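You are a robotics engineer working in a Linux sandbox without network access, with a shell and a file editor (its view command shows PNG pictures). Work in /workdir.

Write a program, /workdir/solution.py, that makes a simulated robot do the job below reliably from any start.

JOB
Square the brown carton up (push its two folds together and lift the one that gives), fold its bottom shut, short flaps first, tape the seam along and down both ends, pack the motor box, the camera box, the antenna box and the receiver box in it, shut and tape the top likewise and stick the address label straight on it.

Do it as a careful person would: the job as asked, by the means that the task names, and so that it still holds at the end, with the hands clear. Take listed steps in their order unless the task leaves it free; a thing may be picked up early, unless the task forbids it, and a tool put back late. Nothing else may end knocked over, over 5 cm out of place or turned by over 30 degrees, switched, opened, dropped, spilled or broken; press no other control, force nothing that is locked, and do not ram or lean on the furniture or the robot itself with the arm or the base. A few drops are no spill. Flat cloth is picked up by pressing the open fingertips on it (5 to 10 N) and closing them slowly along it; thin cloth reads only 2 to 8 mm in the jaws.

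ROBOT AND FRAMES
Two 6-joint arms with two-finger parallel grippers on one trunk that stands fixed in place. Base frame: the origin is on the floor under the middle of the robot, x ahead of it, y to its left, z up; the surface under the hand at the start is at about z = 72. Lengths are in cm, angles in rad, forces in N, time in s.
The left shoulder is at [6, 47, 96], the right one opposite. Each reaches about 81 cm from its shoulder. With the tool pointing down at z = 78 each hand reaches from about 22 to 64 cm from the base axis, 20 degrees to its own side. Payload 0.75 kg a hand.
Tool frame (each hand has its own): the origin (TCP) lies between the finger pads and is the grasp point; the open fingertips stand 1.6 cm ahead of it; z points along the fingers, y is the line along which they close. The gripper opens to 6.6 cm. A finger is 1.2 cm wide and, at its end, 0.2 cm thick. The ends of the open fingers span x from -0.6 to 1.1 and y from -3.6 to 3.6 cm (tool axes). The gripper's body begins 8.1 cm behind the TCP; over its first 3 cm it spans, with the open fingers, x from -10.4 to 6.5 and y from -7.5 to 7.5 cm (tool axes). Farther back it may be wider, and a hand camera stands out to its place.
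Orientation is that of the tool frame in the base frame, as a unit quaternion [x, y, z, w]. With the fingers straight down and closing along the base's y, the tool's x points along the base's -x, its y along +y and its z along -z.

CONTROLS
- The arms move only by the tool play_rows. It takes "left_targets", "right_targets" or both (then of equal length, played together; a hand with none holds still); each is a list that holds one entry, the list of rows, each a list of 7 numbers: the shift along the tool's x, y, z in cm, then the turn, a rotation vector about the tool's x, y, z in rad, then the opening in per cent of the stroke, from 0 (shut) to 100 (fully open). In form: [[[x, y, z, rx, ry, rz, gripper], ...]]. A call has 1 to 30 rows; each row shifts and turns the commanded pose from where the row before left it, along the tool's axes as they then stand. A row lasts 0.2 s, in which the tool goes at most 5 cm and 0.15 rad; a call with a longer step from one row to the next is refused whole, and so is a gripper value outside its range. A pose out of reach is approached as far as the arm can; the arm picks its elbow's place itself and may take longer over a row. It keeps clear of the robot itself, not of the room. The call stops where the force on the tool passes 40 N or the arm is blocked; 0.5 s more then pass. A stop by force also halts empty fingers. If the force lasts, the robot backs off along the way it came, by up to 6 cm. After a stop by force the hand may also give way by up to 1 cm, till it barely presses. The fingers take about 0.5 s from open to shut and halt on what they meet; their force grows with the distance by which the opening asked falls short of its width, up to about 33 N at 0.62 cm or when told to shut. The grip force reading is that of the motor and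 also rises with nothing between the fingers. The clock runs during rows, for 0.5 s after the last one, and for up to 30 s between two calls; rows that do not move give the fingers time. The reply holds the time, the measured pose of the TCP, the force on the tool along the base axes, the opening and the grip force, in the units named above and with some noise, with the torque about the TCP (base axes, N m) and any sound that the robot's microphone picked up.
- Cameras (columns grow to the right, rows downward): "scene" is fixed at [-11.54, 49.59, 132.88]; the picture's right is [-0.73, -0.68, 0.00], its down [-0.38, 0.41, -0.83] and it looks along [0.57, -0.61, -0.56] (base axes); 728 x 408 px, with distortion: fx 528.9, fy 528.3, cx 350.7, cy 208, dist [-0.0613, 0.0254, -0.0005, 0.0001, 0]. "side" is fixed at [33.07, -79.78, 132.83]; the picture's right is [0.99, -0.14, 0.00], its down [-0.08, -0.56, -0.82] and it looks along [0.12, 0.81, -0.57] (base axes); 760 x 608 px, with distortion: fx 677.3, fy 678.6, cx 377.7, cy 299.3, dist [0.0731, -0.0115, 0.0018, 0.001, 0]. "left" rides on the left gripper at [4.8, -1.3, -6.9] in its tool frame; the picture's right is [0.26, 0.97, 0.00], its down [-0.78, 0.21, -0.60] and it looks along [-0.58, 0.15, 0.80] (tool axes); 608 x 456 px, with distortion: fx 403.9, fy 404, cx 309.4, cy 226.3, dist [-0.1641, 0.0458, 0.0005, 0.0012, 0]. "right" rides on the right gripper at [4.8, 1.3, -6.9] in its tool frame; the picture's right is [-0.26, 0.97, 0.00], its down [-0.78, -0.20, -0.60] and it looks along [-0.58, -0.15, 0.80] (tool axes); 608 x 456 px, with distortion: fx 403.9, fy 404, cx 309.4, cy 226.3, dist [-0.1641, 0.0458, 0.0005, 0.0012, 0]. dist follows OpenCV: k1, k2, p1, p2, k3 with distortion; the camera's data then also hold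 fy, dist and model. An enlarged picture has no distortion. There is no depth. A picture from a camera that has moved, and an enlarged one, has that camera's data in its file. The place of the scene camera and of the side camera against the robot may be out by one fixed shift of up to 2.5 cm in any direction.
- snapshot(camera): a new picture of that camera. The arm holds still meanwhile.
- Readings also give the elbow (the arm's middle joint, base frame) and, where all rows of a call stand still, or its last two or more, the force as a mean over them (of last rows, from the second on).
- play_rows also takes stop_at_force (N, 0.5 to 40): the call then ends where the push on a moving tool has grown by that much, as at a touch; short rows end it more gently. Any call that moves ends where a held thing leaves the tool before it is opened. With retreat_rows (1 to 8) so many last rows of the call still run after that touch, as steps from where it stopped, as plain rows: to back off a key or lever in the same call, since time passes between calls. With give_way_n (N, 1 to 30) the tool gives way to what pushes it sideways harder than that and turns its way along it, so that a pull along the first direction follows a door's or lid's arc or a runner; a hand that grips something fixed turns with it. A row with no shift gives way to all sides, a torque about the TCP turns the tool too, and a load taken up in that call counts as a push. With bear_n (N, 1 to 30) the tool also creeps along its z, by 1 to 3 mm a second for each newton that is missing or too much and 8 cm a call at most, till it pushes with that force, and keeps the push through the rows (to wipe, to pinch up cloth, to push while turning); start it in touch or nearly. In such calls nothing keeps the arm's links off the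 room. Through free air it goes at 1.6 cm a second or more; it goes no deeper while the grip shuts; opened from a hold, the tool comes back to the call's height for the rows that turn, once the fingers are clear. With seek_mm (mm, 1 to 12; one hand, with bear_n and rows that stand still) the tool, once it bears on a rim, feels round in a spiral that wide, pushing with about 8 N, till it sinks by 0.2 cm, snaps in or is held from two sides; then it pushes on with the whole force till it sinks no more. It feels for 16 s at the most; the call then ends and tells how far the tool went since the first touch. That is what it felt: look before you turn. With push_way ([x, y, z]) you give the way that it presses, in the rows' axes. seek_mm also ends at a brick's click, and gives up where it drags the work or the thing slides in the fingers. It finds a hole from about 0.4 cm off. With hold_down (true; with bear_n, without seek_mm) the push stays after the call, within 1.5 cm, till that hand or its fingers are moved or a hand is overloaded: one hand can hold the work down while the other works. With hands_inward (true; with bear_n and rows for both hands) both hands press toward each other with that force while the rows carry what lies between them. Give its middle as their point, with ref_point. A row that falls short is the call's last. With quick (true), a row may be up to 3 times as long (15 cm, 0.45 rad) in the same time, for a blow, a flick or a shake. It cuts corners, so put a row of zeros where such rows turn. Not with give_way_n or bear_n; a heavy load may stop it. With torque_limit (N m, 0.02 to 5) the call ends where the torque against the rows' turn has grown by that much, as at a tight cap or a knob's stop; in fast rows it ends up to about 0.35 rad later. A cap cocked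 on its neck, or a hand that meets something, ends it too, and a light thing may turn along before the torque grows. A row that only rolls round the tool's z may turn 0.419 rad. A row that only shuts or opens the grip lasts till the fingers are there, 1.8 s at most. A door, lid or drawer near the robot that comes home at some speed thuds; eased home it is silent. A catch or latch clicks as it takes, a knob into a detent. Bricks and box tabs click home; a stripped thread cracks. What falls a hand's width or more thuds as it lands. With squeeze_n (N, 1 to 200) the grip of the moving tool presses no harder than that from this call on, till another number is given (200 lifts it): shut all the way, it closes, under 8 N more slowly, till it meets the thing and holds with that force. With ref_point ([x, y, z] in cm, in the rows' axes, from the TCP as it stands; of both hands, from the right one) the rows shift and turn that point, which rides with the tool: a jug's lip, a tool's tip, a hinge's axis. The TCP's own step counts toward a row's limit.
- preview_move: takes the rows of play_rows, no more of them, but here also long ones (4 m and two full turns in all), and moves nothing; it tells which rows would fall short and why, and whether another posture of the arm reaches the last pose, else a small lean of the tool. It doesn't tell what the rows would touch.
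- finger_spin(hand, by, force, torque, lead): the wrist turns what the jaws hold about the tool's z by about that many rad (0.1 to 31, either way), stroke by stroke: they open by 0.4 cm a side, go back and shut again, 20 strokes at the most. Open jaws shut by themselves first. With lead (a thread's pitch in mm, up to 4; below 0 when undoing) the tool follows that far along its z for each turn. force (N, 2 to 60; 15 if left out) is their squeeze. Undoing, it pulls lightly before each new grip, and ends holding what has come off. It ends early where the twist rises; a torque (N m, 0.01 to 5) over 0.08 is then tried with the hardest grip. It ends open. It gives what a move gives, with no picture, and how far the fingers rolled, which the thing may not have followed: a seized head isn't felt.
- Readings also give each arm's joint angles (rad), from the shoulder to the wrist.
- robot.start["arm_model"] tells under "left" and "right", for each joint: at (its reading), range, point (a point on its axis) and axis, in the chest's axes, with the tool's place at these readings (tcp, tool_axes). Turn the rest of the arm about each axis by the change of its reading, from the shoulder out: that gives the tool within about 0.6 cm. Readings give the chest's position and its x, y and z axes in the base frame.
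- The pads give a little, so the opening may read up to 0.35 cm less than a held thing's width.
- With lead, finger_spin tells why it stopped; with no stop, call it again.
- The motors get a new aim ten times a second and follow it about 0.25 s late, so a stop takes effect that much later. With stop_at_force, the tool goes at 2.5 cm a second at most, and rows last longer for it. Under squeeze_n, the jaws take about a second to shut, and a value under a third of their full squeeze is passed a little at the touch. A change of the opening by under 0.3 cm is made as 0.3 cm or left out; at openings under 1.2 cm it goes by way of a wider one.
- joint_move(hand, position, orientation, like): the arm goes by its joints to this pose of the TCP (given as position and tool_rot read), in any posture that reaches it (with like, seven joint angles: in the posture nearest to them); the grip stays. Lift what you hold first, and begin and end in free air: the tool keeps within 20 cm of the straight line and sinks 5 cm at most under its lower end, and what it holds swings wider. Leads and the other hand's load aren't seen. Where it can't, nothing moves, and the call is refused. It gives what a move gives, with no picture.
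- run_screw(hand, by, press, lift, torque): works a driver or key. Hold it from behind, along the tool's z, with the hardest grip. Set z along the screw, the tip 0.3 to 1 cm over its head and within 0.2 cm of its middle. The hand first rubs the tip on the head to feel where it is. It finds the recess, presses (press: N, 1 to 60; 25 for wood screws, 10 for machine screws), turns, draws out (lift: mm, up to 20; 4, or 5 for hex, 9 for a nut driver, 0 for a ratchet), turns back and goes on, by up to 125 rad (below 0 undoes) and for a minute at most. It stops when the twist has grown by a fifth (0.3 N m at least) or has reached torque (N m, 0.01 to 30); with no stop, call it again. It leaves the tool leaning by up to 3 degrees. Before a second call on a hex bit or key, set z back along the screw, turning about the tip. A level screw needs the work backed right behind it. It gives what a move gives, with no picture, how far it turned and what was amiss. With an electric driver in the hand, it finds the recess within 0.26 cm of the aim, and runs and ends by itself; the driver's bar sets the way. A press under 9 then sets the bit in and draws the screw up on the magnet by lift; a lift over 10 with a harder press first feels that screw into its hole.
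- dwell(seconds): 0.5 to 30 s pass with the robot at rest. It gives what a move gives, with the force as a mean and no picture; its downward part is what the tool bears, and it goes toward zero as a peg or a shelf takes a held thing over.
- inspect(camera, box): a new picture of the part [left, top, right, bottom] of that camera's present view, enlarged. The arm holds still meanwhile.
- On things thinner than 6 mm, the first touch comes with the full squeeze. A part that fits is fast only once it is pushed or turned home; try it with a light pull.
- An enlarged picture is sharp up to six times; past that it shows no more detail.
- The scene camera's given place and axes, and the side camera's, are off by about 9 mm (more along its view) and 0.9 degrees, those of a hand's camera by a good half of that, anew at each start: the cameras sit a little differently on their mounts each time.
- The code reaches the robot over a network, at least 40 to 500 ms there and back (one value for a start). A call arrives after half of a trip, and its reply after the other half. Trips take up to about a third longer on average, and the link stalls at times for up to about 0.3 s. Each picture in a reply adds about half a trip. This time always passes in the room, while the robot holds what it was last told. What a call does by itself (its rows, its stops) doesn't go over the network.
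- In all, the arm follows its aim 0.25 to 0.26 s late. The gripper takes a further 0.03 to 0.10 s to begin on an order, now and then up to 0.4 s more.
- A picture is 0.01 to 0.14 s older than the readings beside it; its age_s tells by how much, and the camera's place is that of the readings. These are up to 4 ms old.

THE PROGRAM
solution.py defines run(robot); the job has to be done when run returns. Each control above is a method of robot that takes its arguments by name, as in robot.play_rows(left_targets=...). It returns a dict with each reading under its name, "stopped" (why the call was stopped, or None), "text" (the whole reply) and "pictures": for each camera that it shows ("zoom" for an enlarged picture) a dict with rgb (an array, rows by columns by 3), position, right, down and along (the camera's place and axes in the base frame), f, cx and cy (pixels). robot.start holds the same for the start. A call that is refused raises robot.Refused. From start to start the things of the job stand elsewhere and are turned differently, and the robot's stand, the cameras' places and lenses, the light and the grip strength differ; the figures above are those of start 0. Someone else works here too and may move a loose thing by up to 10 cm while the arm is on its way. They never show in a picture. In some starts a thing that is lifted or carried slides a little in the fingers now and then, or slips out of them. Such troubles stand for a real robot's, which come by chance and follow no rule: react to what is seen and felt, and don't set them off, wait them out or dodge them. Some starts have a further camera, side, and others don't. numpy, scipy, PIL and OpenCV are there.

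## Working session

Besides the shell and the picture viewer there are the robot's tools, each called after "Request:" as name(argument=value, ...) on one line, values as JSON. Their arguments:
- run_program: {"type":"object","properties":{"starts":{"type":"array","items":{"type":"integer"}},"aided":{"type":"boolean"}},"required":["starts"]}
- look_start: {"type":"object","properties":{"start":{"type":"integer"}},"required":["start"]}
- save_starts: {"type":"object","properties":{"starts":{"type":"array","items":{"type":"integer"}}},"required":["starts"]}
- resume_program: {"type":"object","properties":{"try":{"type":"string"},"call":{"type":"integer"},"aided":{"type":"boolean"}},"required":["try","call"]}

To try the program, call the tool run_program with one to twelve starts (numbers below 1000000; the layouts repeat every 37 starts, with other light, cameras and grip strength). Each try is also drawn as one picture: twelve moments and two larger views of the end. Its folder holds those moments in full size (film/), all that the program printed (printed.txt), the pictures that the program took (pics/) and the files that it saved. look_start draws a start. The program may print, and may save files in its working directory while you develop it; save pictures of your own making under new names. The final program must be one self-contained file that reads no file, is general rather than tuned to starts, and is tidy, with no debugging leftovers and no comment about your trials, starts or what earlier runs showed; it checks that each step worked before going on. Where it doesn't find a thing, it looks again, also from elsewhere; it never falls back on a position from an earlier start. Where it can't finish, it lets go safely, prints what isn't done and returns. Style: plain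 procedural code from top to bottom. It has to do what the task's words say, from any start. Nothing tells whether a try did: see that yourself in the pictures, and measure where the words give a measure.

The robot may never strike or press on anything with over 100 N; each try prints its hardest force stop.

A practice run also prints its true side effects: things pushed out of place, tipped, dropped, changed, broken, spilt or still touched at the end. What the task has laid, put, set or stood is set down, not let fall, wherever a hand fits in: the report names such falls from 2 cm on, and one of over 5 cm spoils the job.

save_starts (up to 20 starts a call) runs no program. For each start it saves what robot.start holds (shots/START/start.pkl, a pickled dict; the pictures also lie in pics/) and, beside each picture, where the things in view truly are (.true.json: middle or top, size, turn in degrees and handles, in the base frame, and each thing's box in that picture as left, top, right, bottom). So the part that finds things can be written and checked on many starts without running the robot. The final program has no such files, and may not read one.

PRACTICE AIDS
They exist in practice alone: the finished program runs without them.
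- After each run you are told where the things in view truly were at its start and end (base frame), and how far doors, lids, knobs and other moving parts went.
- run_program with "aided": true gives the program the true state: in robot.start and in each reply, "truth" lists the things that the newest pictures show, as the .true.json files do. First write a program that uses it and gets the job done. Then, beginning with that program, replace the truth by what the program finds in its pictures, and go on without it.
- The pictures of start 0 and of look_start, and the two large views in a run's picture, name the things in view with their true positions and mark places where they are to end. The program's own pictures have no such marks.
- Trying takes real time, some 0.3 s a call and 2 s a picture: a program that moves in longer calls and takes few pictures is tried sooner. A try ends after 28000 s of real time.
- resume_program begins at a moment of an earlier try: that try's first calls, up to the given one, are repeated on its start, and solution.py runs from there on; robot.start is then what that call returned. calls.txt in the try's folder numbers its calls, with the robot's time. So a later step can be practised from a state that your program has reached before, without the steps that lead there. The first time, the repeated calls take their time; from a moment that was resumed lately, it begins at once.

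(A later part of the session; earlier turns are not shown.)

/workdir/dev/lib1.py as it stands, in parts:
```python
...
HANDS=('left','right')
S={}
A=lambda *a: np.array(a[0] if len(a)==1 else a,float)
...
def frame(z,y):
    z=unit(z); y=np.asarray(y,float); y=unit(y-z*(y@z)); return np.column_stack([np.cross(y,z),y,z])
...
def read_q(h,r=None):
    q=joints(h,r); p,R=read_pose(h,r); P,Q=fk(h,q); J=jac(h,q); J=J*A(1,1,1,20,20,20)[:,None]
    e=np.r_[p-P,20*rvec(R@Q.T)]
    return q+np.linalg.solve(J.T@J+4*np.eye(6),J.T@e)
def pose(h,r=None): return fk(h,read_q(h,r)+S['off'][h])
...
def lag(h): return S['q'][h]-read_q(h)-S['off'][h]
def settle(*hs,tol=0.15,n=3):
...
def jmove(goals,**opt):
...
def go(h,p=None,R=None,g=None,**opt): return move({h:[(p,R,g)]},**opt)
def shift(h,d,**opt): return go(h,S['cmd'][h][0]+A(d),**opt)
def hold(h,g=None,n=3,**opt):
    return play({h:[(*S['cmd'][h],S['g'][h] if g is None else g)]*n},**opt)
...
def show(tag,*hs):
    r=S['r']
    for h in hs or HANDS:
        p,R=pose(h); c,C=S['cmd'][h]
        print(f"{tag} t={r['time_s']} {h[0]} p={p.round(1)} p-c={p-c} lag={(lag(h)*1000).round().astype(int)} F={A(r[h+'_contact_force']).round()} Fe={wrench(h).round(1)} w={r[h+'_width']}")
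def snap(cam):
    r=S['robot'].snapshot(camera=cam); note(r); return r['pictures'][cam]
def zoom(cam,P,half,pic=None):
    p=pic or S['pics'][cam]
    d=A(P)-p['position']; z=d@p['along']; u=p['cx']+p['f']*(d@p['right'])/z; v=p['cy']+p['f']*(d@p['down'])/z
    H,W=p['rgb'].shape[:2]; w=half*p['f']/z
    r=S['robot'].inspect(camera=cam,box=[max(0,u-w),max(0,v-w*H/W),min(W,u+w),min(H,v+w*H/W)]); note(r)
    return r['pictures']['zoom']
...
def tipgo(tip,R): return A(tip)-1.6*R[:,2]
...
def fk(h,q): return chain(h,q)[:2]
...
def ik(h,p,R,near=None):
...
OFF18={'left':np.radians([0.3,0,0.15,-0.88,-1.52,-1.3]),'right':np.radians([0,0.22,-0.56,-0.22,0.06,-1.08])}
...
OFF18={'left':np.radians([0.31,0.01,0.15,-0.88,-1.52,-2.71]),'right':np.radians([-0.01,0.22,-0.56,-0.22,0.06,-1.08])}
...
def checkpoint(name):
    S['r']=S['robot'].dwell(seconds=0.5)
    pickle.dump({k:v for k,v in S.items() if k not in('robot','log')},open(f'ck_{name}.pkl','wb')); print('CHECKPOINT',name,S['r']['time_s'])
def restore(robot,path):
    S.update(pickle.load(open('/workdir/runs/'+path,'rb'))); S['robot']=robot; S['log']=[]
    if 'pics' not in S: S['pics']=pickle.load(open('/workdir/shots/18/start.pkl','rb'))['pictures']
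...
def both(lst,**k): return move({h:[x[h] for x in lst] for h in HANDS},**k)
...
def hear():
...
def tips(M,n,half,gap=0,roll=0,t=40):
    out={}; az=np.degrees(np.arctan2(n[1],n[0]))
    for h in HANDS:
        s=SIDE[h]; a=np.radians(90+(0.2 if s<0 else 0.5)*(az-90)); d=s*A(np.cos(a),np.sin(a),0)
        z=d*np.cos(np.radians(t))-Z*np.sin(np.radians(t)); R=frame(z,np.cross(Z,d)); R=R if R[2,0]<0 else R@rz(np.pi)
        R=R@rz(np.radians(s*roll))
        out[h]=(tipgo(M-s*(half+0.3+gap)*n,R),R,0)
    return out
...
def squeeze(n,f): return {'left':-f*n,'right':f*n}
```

View /workdir/v/a.jpg

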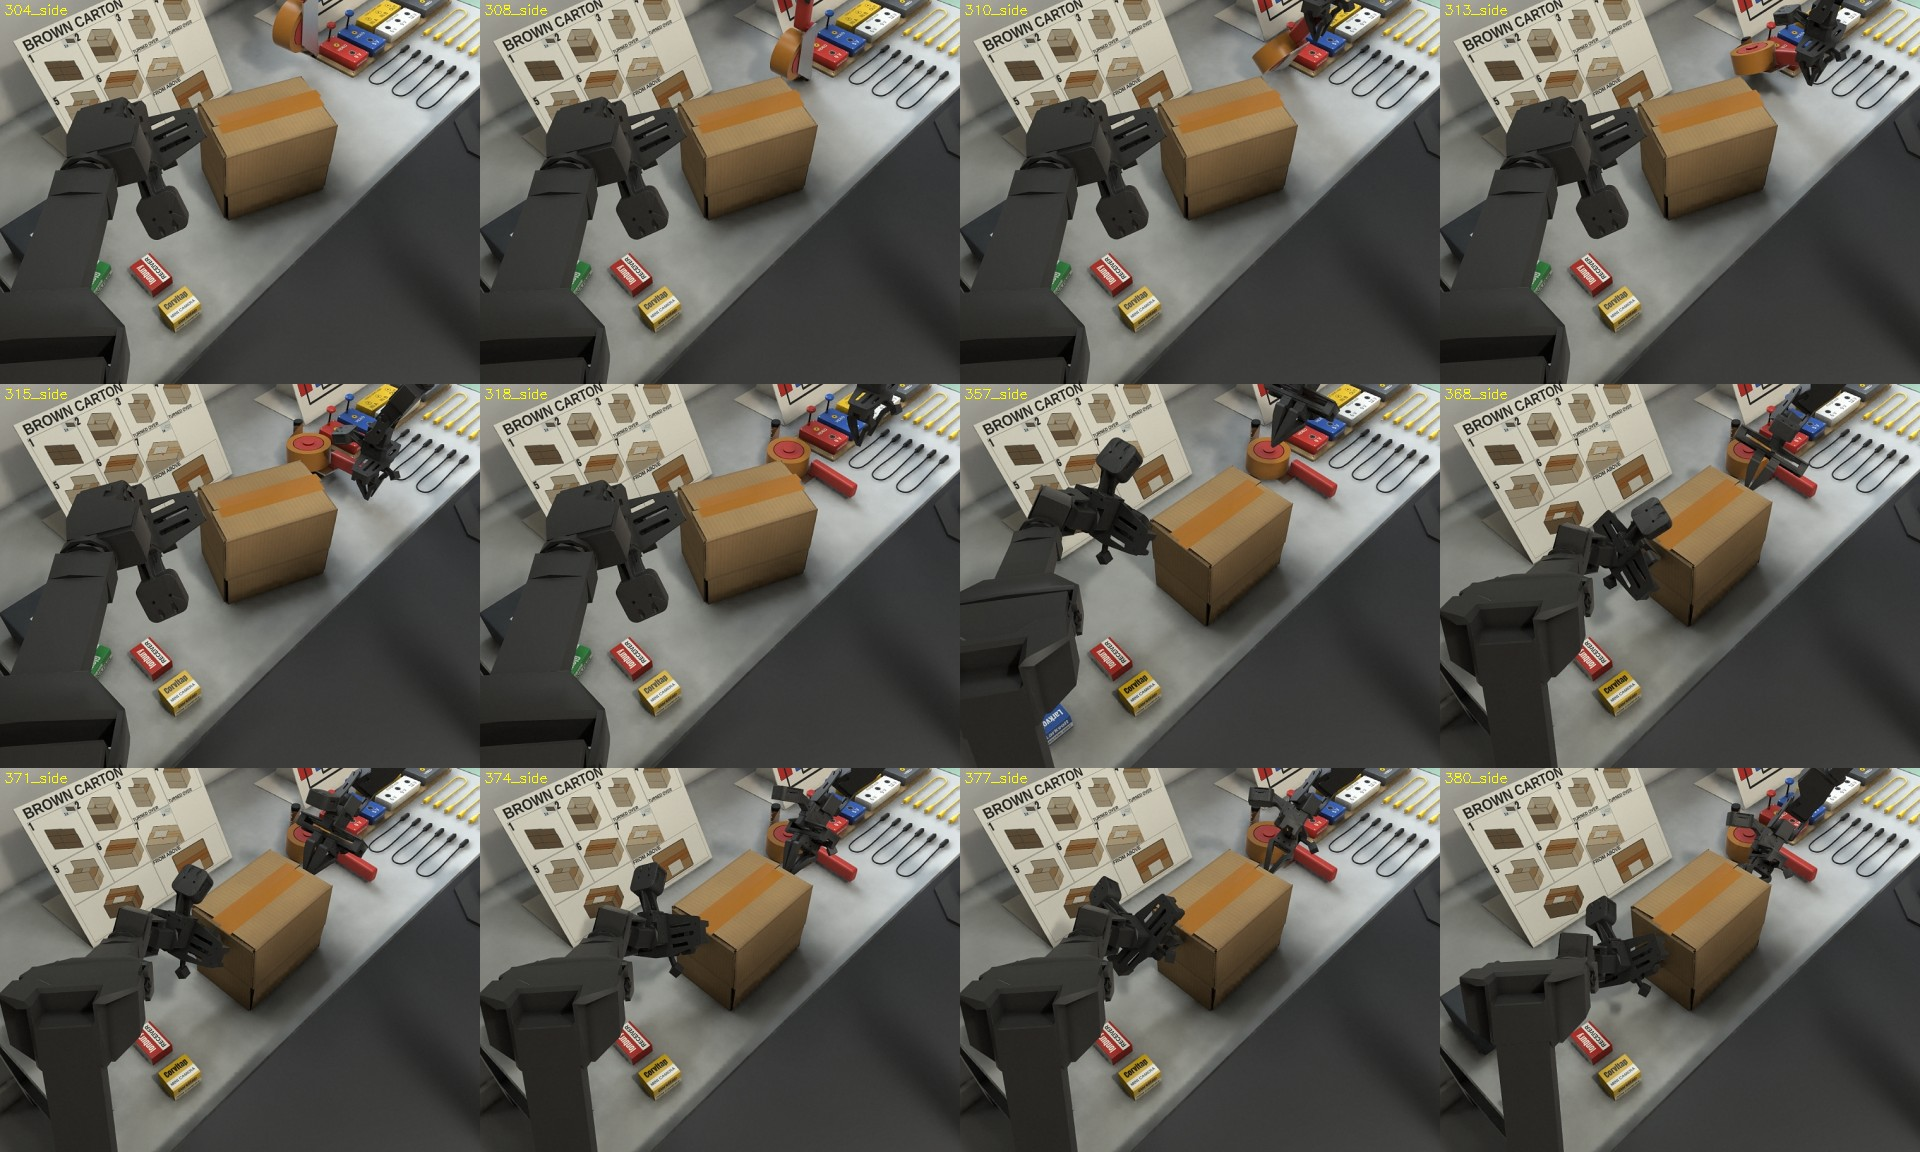

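```bash
cd /workdir; python3 - <<'E'
import sys; sys.path.insert(0,'/workdir/dev')
from lib1 import *
L=pickle.load(open('runs/043_start18/log.pkl','rb')); S['off']=OFF18
for e in L[-12:]:
    r=e['r']; out=f"{r['time_s']:6.1f}"
    for h in HANDS:
        q=read_q(h,r); qs=ik(h,*e['sent'][h],near=q); p,R=fk(h,q+OFF18[h])
        out+=f" | tip {(p+1.6*R[:,2]).round(2)} sent-read {((qs-q)*1000).round().astype(int)} F {A(r[h+'_contact_force']).round()}"
    print(out)
L=pickle.load(open('runs/028_start18/log.pkl','rb'))
for e in L:
    r=e['r']; out=f"{r['time_s']:6.1f}"
    for h in HANDS:
        q=read_q(h,r); qs=ik(h,*e['sent'][h],near=q); p,R=fk(h,q+OFF18[h])
        out+=f" | tip {(p+1.6*R[:,2]).round(2)} sent-read {((qs-q)*1000).round().astype(int)} F {A(r[h+'_contact_force']).round()}"
    print(out)
E
```

```text
 455.3 | tip [38.67  4.14 80.73] sent-read [  2 -19   4  12   2  -9] F [ 4. -2. -3.] | tip [ 38.39 -24.16  80.67] sent-read [ -2   7  -9 -14  -9   5] F [-8. -3.  4.]
 456.4 | tip [38.71  4.09 81.01] sent-read [  2 -29   7   6   6  -3] F [ 9. -8. -8.] | tip [ 38.43 -24.15  80.65] sent-read [ -2  -1  -2 -21  -5  21] F [1. 0. 0.]
 457.4 | tip [38.52  4.14 80.87] sent-read [1 2 6 4 6 3] F [ 2. -1.  4.] | tip [ 38.34 -24.18  80.6 ] sent-read [ -2  -8   5 -19   0  24] F [ 5.  2. -5.]
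 459.2 | tip [38.4   1.77 80.68] sent-read [ 3  1 -7 13 -2 -7] F [-8.  9.  5.] | tip [ 38.44 -21.74  80.67] sent-read [ 2  8 -7 -9 -9 14] F [-7. -2.  5.]
 460.4 | tip [38.35  1.58 80.66] sent-read [ 17  -1 -10  15   8  -7] F [-8. 11.  4.] | tip [ 38.5  -21.61  80.69] sent-read [18  8 -9 -7 -1 13] F [-5. -6.  4.]
 462.7 | tip [38.32  1.59 86.78] sent-read [ 19 -28 -14   5  11   3] F [ 0.  4. -8.] | tip [ 38.23 -21.63  86.37] sent-read [ 19 -15  -9  -7  -2  14] F [-2. -3. -8.]
 465.6 | tip [38.18  1.51 86.98] sent-read [ 19 -27  -8  19   0  -3] F [ 1.  4. -7.] | tip [ 38.36 -21.7   86.56] sent-read [ 21 -10  -9  -8   0  18] F [-2. -5. -6.]
 468.5 | tip [38.31  1.47 87.12] sent-read [ 19 -26  -6  14   1  -2] F [ 3.  2. -5.] | tip [ 38.43 -21.72  86.63] sent-read [ 23 -10  -8 -10  -3  21] F [ 3. -4. -4.]
 471.5 | tip [38.29  1.37 87.24] sent-read [ 18 -25  -4  17   1 -11] F [ 4.  2. -0.] | tip [ 38.48 -21.69  86.67] sent-read [ 22  -9  -7 -11  -1  23] F [ 3. -4. -0.]
 475.1 | tip [38.28  1.53 80.96] sent-read [ 17  -2  -1  17   4 -13] F [-4.  6.  5.] | tip [ 38.42 -21.59  81.06] sent-read [19  8  1 -7 -6  1] F [ 1. -5.  4.]
 477.5 | tip [38.55  4.52 81.28] sent-read [ -1 -27   8  10   7 -10] F [10. -9. -9.] | tip [ 38.32 -24.68  80.7 ] sent-read [ -2 -18   9 -21  -6  11] F [ 9.  3. -9.]
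 480.0 | tip [38.09  6.5  92.94] sent-read [ -7 -24  -8  10   2 -14] F [-1. -1. -7.] | tip [ 38.29 -27.02  92.25] sent-read [  7 -13 -18 -24  -2  17] F [-1.  1. -7.]
  83.1 | tip [43.22 10.5  89.76] sent-read [ -2  -1   9  15   0 -11] F [ 4. -1.  2.] | tip [ 39.59 -20.18  89.85] sent-read [ -3  12   0 -10  -1   7] F [1. 0. 4.]
  84.8 | tip [43.27  8.58 80.65] sent-read [ 0  0 -3 13  4 -8] F [-9.  5.  7.] | tip [ 39.75 -17.78  80.77] sent-read [-7 14 -9 -7  1 -1] F [-7. -2.  5.]
  85.8 | tip [43.27  8.57 80.61] sent-read [  0 -12   4   8  -1  -3] F [-1.  0. -0.] | tip [ 39.85 -17.81  80.45] sent-read [-10   9  -3  -9  -5   2] F [-3. -2.  6.]
  86.8 | tip [43.28  8.57 80.61] sent-read [  0 -12   5   8  -1  -3] F [-2.  1. -1.] | tip [ 39.78 -17.96  80.54] sent-read [ -9 -14  -1 -10  -6   6] F [-0. -0. -8.]
  87.9 | tip [43.28  8.57 80.62] sent-read [  0 -13   7  11  -2  -5] F [-1.  1. -1.] | tip [ 40.07 -17.92  80.81] sent-read [ -5 -11   2  -9  -7  -4] F [  4.   0. -10.]
  89.5 | tip [43.15  7.05 80.58] sent-read [ 3  1 -3 16 -1 -7] F [-9.  5.  8.] | tip [ 40.19 -16.29  80.68] sent-read [ -2   7  -6  -8 -15   8] F [-8. -4.  7.]
  91.2 | tip [42.99  6.68 80.64] sent-read [25 -1 -4  9  2 -5] F [-7. 10.  8.] | tip [ 40.2  -16.06  80.61] sent-read [ 14   5  -6 -13  -7   4] F [-6. -7.  6.]
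  93.8 | tip [42.8   6.69 88.06] sent-read [ 25 -33  10   6   2  -2] F [ 12.  -1. -10.] | tip [ 40.15 -16.09  88.78] sent-read [ 16 -16   6 -11 -11   9] F [  8.  -1. -10.]
  97.2 | tip [41.06  6.97 88.53] sent-read [19 -2 11  8  8 -5] F [2. 2. 4.] | tip [ 39.33 -15.92  88.4 ] sent-read [ 10   8 -10  -6  -2   7] F [-10.  -5.   4.]
 100.7 | tip [38.73  7.49 87.71] sent-read [ 20 -28  14  12   3  -3] F [  9.   0. -11.] | tip [ 38.63 -15.48  87.94] sent-read [17  7  5 -5 -2  5] F [ 2. -3.  2.]
 103.0 | tip [38.93  7.5  85.17] sent-read [ 21   6   0   7   0 -16] F [-7.  7.  9.] | tip [ 38.6  -15.39  84.97] sent-read [ 14  15 -10 -10  -5  -3] F [-6. -5.  8.]
 104.9 | tip [38.91  7.53 84.84] sent-read [ -3   1   4   9   3 -12] F [-3.  1.  5.] | tip [ 38.66 -15.45  84.76] sent-read [-8  8 -2 -5 -5 -3] F [-8. -1.  7.]
 107.4 | tip [ 38.71  12.3  100.43] sent-read [ -6 -18 -10  -1   4  -4] F [-1.  0. -8.] | tip [ 38.77 -20.63 100.62] sent-read [ -2  -8 -16 -10 -10   8] F [-0. -0. -6.]
```

```bash
cd /workdir; python3 - <<'E'
s=open('/workdir/dev/lib1.py').read()
open('/workdir/dev/lib1.py','w').write(s)
E
cat > dev/e32.py <<'E'
def main(robot):
    restore(robot,'043_start18/ck_turned.pkl'); S['at']={}; hear(); F0={h:np.zeros(3) for h in HANDS}
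    half=11.2
    for t,roll,fs in ((40,0,(6,9)),(25,0,(3,5)),(15,0,(3,5)),(5,0,(2,3,5)),(25,80,(3,5))):
        snap('side'); c=S['T']['brown carton']; a=np.radians(c['yaw']); n=A(np.cos(a),np.sin(a),0); M=A(c['centre'])+7.65*np.cross(Z,n); M[2]=86
        T=lambda z,gap=0:tips(M+z*Z,n,half,gap,roll,t)
        both([T(0,3)],learn=True); settle(*HANDS); both([T(0)],v=0.6)
        for f in fs:
            both([T(0)]*2,F=squeeze(n,f)); both([T(2)],v=0.7); snap('side'); c=S['T']['brown carton']
            tip=[pose(h)[0]+1.6*pose(h)[1][:,2] for h in HANDS]
            print(t,roll,f,'carton z',c['centre'][2],c['tilt'],'tips',((tip[0]-tip[1])@n/2).round(2),[round(x[2],1) for x in tip],'lag',[round(lag(h)[0]*1000) for h in HANDS]); both([T(0)],v=0.7)
        both([T(0,3)],v=1,F=F0)
E
cat > /tmp/fake.py <<'E'
def fake(s): return []
E
dev/b dev/lib1.py dev/e32.py; python3 dev/mock.py 18 043_start18/ck_turned.pkl 2>&1 | grep -i -E "mock|error|unreach" | tail -8
```

```text
01:46:21
MOCK OK 60 calls 521.2 s
```

Request:
resume_program(try="043_start18", call=302, aided=true)

```text
start 18: the program ran to its end; ended at 542 s after 74 calls; force stops 0; side effects: none; picture: runs/044_start18/film.png
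truly, at the start (base frame, cm): brown carton middle [41.5, -1.5, 72.2], turned -90.0 degrees; motor box middle [36.5, 33.3, 74.0], turned 87.0 degrees; brown carton inside top [37.0, -1.5, 79.8], turned -90.0 degrees; camera box middle [29.5, 20.0, 73.8], turned -96.0 degrees; antenna box middle [44.6, 27.9, 73.4], turned 112.0 degrees; receiver box middle [38.5, 18.8, 73.2], turned -4.0 degrees; address label middle [51.8, 27.0, 79.5], turned -90.0 degrees; brown carton left bottom flap middle [33.0, 2.0, 72.8], turned to 0.0 degrees (shut 90.0, open 0.0); label feeder middle [55.6, 27.0, 75.7], turned -90.0 degrees; brown carton front bottom flap middle [32.6, -1.5, 72.2], turned to 0.0 degrees (shut 90.0, open 0.0); brown carton left wall middle [41.5, 2.0, 72.8], turned to 2.0 degrees (shut 90.0, open 0.0); brown carton back bottom flap middle [32.6, -16.5, 73.1], turned to 0.0 degrees (shut 90.0, open 0.0); brown carton back wall middle [41.5, -16.5, 73.1], turned to 178.0 degrees (shut 90.0, open 0.0); brown carton left top flap middle [50.0, 2.0, 72.8], turned to 0.0 degrees (shut 90.0, open 0.0); brown carton front top flap middle [50.4, -1.5, 72.2], turned to 0.0 degrees (shut 90.0, open 0.0); brown carton back top flap middle [50.4, -16.5, 73.1], turned to 0.0 degrees (shut 90.0, open 0.0)
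truly, at the end (base frame, cm): brown carton middle [46.1, -10.4, 84.6], turned 98.0 degrees; motor box middle [36.5, 33.3, 74.0], turned 87.0 degrees; brown carton inside top [38.5, -11.5, 89.1], turned 98.0 degrees; camera box middle [29.5, 20.0, 73.8], turned -96.0 degrees; antenna box middle [44.6, 27.9, 73.4], turned 112.0 degrees; receiver box middle [38.5, 18.8, 73.2], turned -4.0 degrees; address label middle [51.8, 27.0, 79.5], turned -90.0 degrees; brown carton right wall middle [36.8, -0.1, 84.6], turned to 87.5 degrees (shut 90.0, open 0.0); brown carton left wall middle [40.0, -22.2, 84.6], turned to 87.5 degrees (shut 90.0, open 0.0); brown carton right bottom flap middle [37.2, -3.8, 88.9], turned to 96.7 degrees (shut 90.0, open 0.0); brown carton left bottom flap middle [39.6, -18.5, 88.6], turned to 100.2 degrees (shut 90.0, open 0.0); brown carton right top flap middle [36.8, -0.1, 76.2], turned to -0.1 degrees (shut 90.0, open 0.0); brown carton left top flap middle [40.0, -22.2, 76.2], turned to 0.0 degrees (shut 90.0, open 0.0); brown carton back bottom flap middle [34.5, -11.4, 89.9], turned to 86.6 degrees (shut 90.0, open 0.0); brown carton front bottom flap middle [42.3, -10.9, 89.9], turned to 86.6 degrees (shut 90.0, open 0.0); brown carton back wall middle [30.8, -11.9, 84.6], turned to 92.5 degrees (shut 90.0, open 0.0)
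truly, parts that move: brown carton left bottom flap turns from 90 (shut) to 0 (open) degrees: 0 at the start, 0 to 100.6 on the way, 100.2 at the end; brown carton front bottom flap turns from 90 (shut) to 0 (open) degrees: 0 at the start, 0 to 87.2 on the way, 86.6 at the end; brown carton left wall turns from 90 (shut) to 0 (open) degrees: 2 at the start, 2 to 87.6 on the way, 87.5 at the end; brown carton back bottom flap turns from 90 (shut) to 0 (open) degrees: 0 at the start, 0 to 87.2 on the way, 86.6 at the end; brown carton back wall turns from 90 (shut) to 0 (open) degrees: 178 at the start, 92.4 to 178 on the way, 92.5 at the end; brown carton left top flap turns from 90 (shut) to 0 (open) degrees: 0 at the start, 0 to 0 on the way, 0 at the end; brown carton front top flap turns from 90 (shut) to 0 (open) degrees: 0 at the start, -0.3 to 1.4 on the way, 1.2 at the end; brown carton back top flap turns from 90 (shut) to 0 (open) degrees: 0 at the start, 0 to 4.7 on the way, 4.2 at the end
40 0 6 carton z 84.6 90 tips 11.58 [np.float64(88.0), np.float64(87.7)] lag [0, 2]
40 0 9 carton z 84.6 90 tips 11.58 [np.float64(87.8), np.float64(87.7)] lag [2, 3]
25 0 3 carton z 84.6 90 tips 11.53 [np.float64(87.9), np.float64(88.0)] lag [4, -2]
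25 0 5 carton z 84.6 90 tips 11.54 [np.float64(87.8), np.float64(88.0)] lag [4, -1]
15 0 3 carton z 86.5 90 tips 11.49 [np.float64(87.7), np.float64(87.8)] lag [1, -3]
15 0 5 carton z 86.4 90 tips 11.47 [np.float64(87.7), np.float64(87.8)] lag [0, -4]
5 0 2 carton z 86.3 89 tips 11.43 [np.float64(87.7), np.float64(87.7)] lag [0, -6]
5 0 3 carton z 86.3 89 tips 11.45 [np.float64(87.7), np.float64(87.7)] lag [1, -5]
5 0 5 carton z 86.3 89 tips 11.44 [np.float64(87.8), np.float64(87.7)] lag [0, -6]
25 80 3 carton z 84.6 90 tips 11.47 [np.float64(87.9), np.float64(88.3)] lag [0, 2]
25 80 5 carton z 84.6 90 tips 11.47 [np.float64(87.9), np.float64(88.2)] lag [1, 1]
```

```bash
cd /workdir; cat > dev/e33.py <<'E'
def main(robot):
    restore(robot,'043_start18/ck_turned.pkl'); S['at']={}; hear(); F0={h:np.zeros(3) for h in HANDS}
    S['bias']['left']*=0
    shift('left',8*Z); jmove({'left':(A(36,22,92),frame(-Z,(0,1,0)),100)},learn=True); snap('left')
    for k,name in enumerate(('receiver box','camera box','antenna box','motor box')):
        t=S['T'][name]; print(t); a=np.radians(t['yaw']); y=A(-np.sin(a),np.cos(a),0); y*=np.sign(y[1]) or 1; R=frame(-Z,y); c=A(t['centre']); h=t['size'][2]
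        jmove({'left':(tipgo(A(c[0],c[1],92),R),R,100)},learn=True); go('left',tipgo(c+4*Z,R),learn=True); settle('left'); go('left',tipgo(c,R),v=1); hold('left',0,4); show('grip','left')
        shift('left',16*Z); R2=frame(-Z,(0,1,0)); P=A(10-11*(k//2),20-10*(k%2),83+h/2)
        jmove({'left':(tipgo(P+7*Z,R2),R2,0)},learn=True); go('left',tipgo(P+1.5*Z,R2),learn=True); settle('left'); go('left',tipgo(P,R2),v=0.5); show('set','left'); hold('left',100,3); shift('left',7*Z); snap('left'); print(S['T'][name]['centre'])
    checkpoint('parked')
    t=S['T']['address label']; print(t); c=A(t['centre']); a=np.radians(t['yaw']+90); d=A(np.cos(a),np.sin(a),0)
    b=np.radians(15); R=frame(d*np.cos(b)-Z*np.sin(b),Z); 
    tip=c-3.0*d
    jmove({'left':(A(30,24,98),frame(d-Z,Z+d),60)}); go('left',tipgo(tip-7*d+4*Z,R),R,learn=True); snap('left'); go('left',tipgo(tip-3*d,R),R,learn=True); settle('left'); snap('left')
    go('left',tipgo(tip,R),v=0.7); settle('left'); zoom('side',c,10); hold('left',0,5); show('pinch','left'); zoom('side',c,10); snap('left')
    checkpoint('pinch')
    for k in range(5):
        shift('left',-2*d+0.7*Z,v=0.7); show('pull','left'); zoom('side',c,10); print(S['T']['address label'])
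    snap('left')
    checkpoint('label')
E
dev/b dev/lib1.py dev/e33.py; python3 dev/mock.py 18 043_start18/ck_turned.pkl 2>&1 | grep -i -E "mock|error|unreach" | tail -8
```

```text
01:50:10
MOCK: call 15 arms/table/platform [47.7 12.1  1.1]
MOCK: call 16 arms/table/platform [47.7 12.   1. ]
MOCK: call 45 arms/table/platform [53.3 12.4  1.4]
MOCK: call 46 arms/table/platform [53.3 12.3  1.3]
MOCK OK 70 calls 557.0 s
```

```bash
cd /workdir; ls dev runs | head -150; wc -l dev/lib1.py dev/e33.py; cat dev/e33.py
```

```text
dev:
b
ba.py
ba2.py
ba3.py
base.py
camfit.py
e1.py
e10.py
e11.py
e12.py
e13.py
e14.py
e15.py
e16.py
e17.py
e18.py
e19.py
e2.py
e20.py
e21.py
e22.py
e23.py
e24.py
e25.py
e26.py
e27.py
e28.py
e29.py
e3.py
e30.py
e31.py
e32.py
e33.py
e4.py
e5.py
e6.py
e7.py
e8.py
e9.py
geo.py
kp.py
lay.py
lib0.py
lib1.py
mock.py
mont.py
plot.py
views.py

runs:
003_start0
004_start0
005_start10
006_start18
007_start18
008_start18
009_start18
010_start18
011_start18
012_start18
013_start18
014_start18
015_start18
016_start18
017_start18
018_start18
019_start18
020_start18
021_start18
022_start18
023_start18
024_start18
025_start18
026_start18
027_start18
028_start18
029_start18
030_start18
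031_start18
032_start18
033_start18
034_start18
035_start18
036_start18
037_start18
038_start18
039_start18
040_start18
041_start18
042_start18
043_start18
044_start18
  288 dev/lib1.py
   20 dev/e33.py
  308 total
def main(robot):
    restore(robot,'043_start18/ck_turned.pkl'); S['at']={}; hear(); F0={h:np.zeros(3) for h in HANDS}
    S['bias']['left']*=0
    shift('left',8*Z); jmove({'left':(A(36,22,92),frame(-Z,(0,1,0)),100)},learn=True); snap('left')
    for k,name in enumerate(('receiver box','camera box','antenna box','motor box')):
        t=S['T'][name]; print(t); a=np.radians(t['yaw']); y=A(-np.sin(a),np.cos(a),0); y*=np.sign(y[1]) or 1; R=frame(-Z,y); c=A(t['centre']); h=t['size'][2]
        jmove({'left':(tipgo(A(c[0],c[1],92),R),R,100)},learn=True); go('left',tipgo(c+4*Z,R),learn=True); settle('left'); go('left',tipgo(c,R),v=1); hold('left',0,4); show('grip','left')
        shift('left',16*Z); R2=frame(-Z,(0,1,0)); P=A(10-11*(k//2),20-10*(k%2),83+h/2)
        jmove({'left':(tipgo(P+7*Z,R2),R2,0)},learn=True); go('left',tipgo(P+1.5*Z,R2),learn=True); settle('left'); go('left',tipgo(P,R2),v=0.5); show('set','left'); hold('left',100,3); shift('left',7*Z); snap('left'); print(S['T'][name]['centre'])
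    checkpoint('parked')
    t=S['T']['address label']; print(t); c=A(t['centre']); a=np.radians(t['yaw']+90); d=A(np.cos(a),np.sin(a),0)
    b=np.radians(15); R=frame(d*np.cos(b)-Z*np.sin(b),Z); 
    tip=c-3.0*d
    jmove({'left':(A(30,24,98),frame(d-Z,Z+d),60)}); go('left',tipgo(tip-7*d+4*Z,R),R,learn=True); snap('left'); go('left',tipgo(tip-3*d,R),R,learn=True); settle('left'); snap('left')
    go('left',tipgo(tip,R),v=0.7); settle('left'); zoom('side',c,10); hold('left',0,5); show('pinch','left'); zoom('side',c,10); snap('left')
    checkpoint('pinch')
    for k in range(5):
        shift('left',-2*d+0.7*Z,v=0.7); show('pull','left'); zoom('side',c,10); print(S['T']['address label'])
    snap('left')
    checkpoint('label')
```

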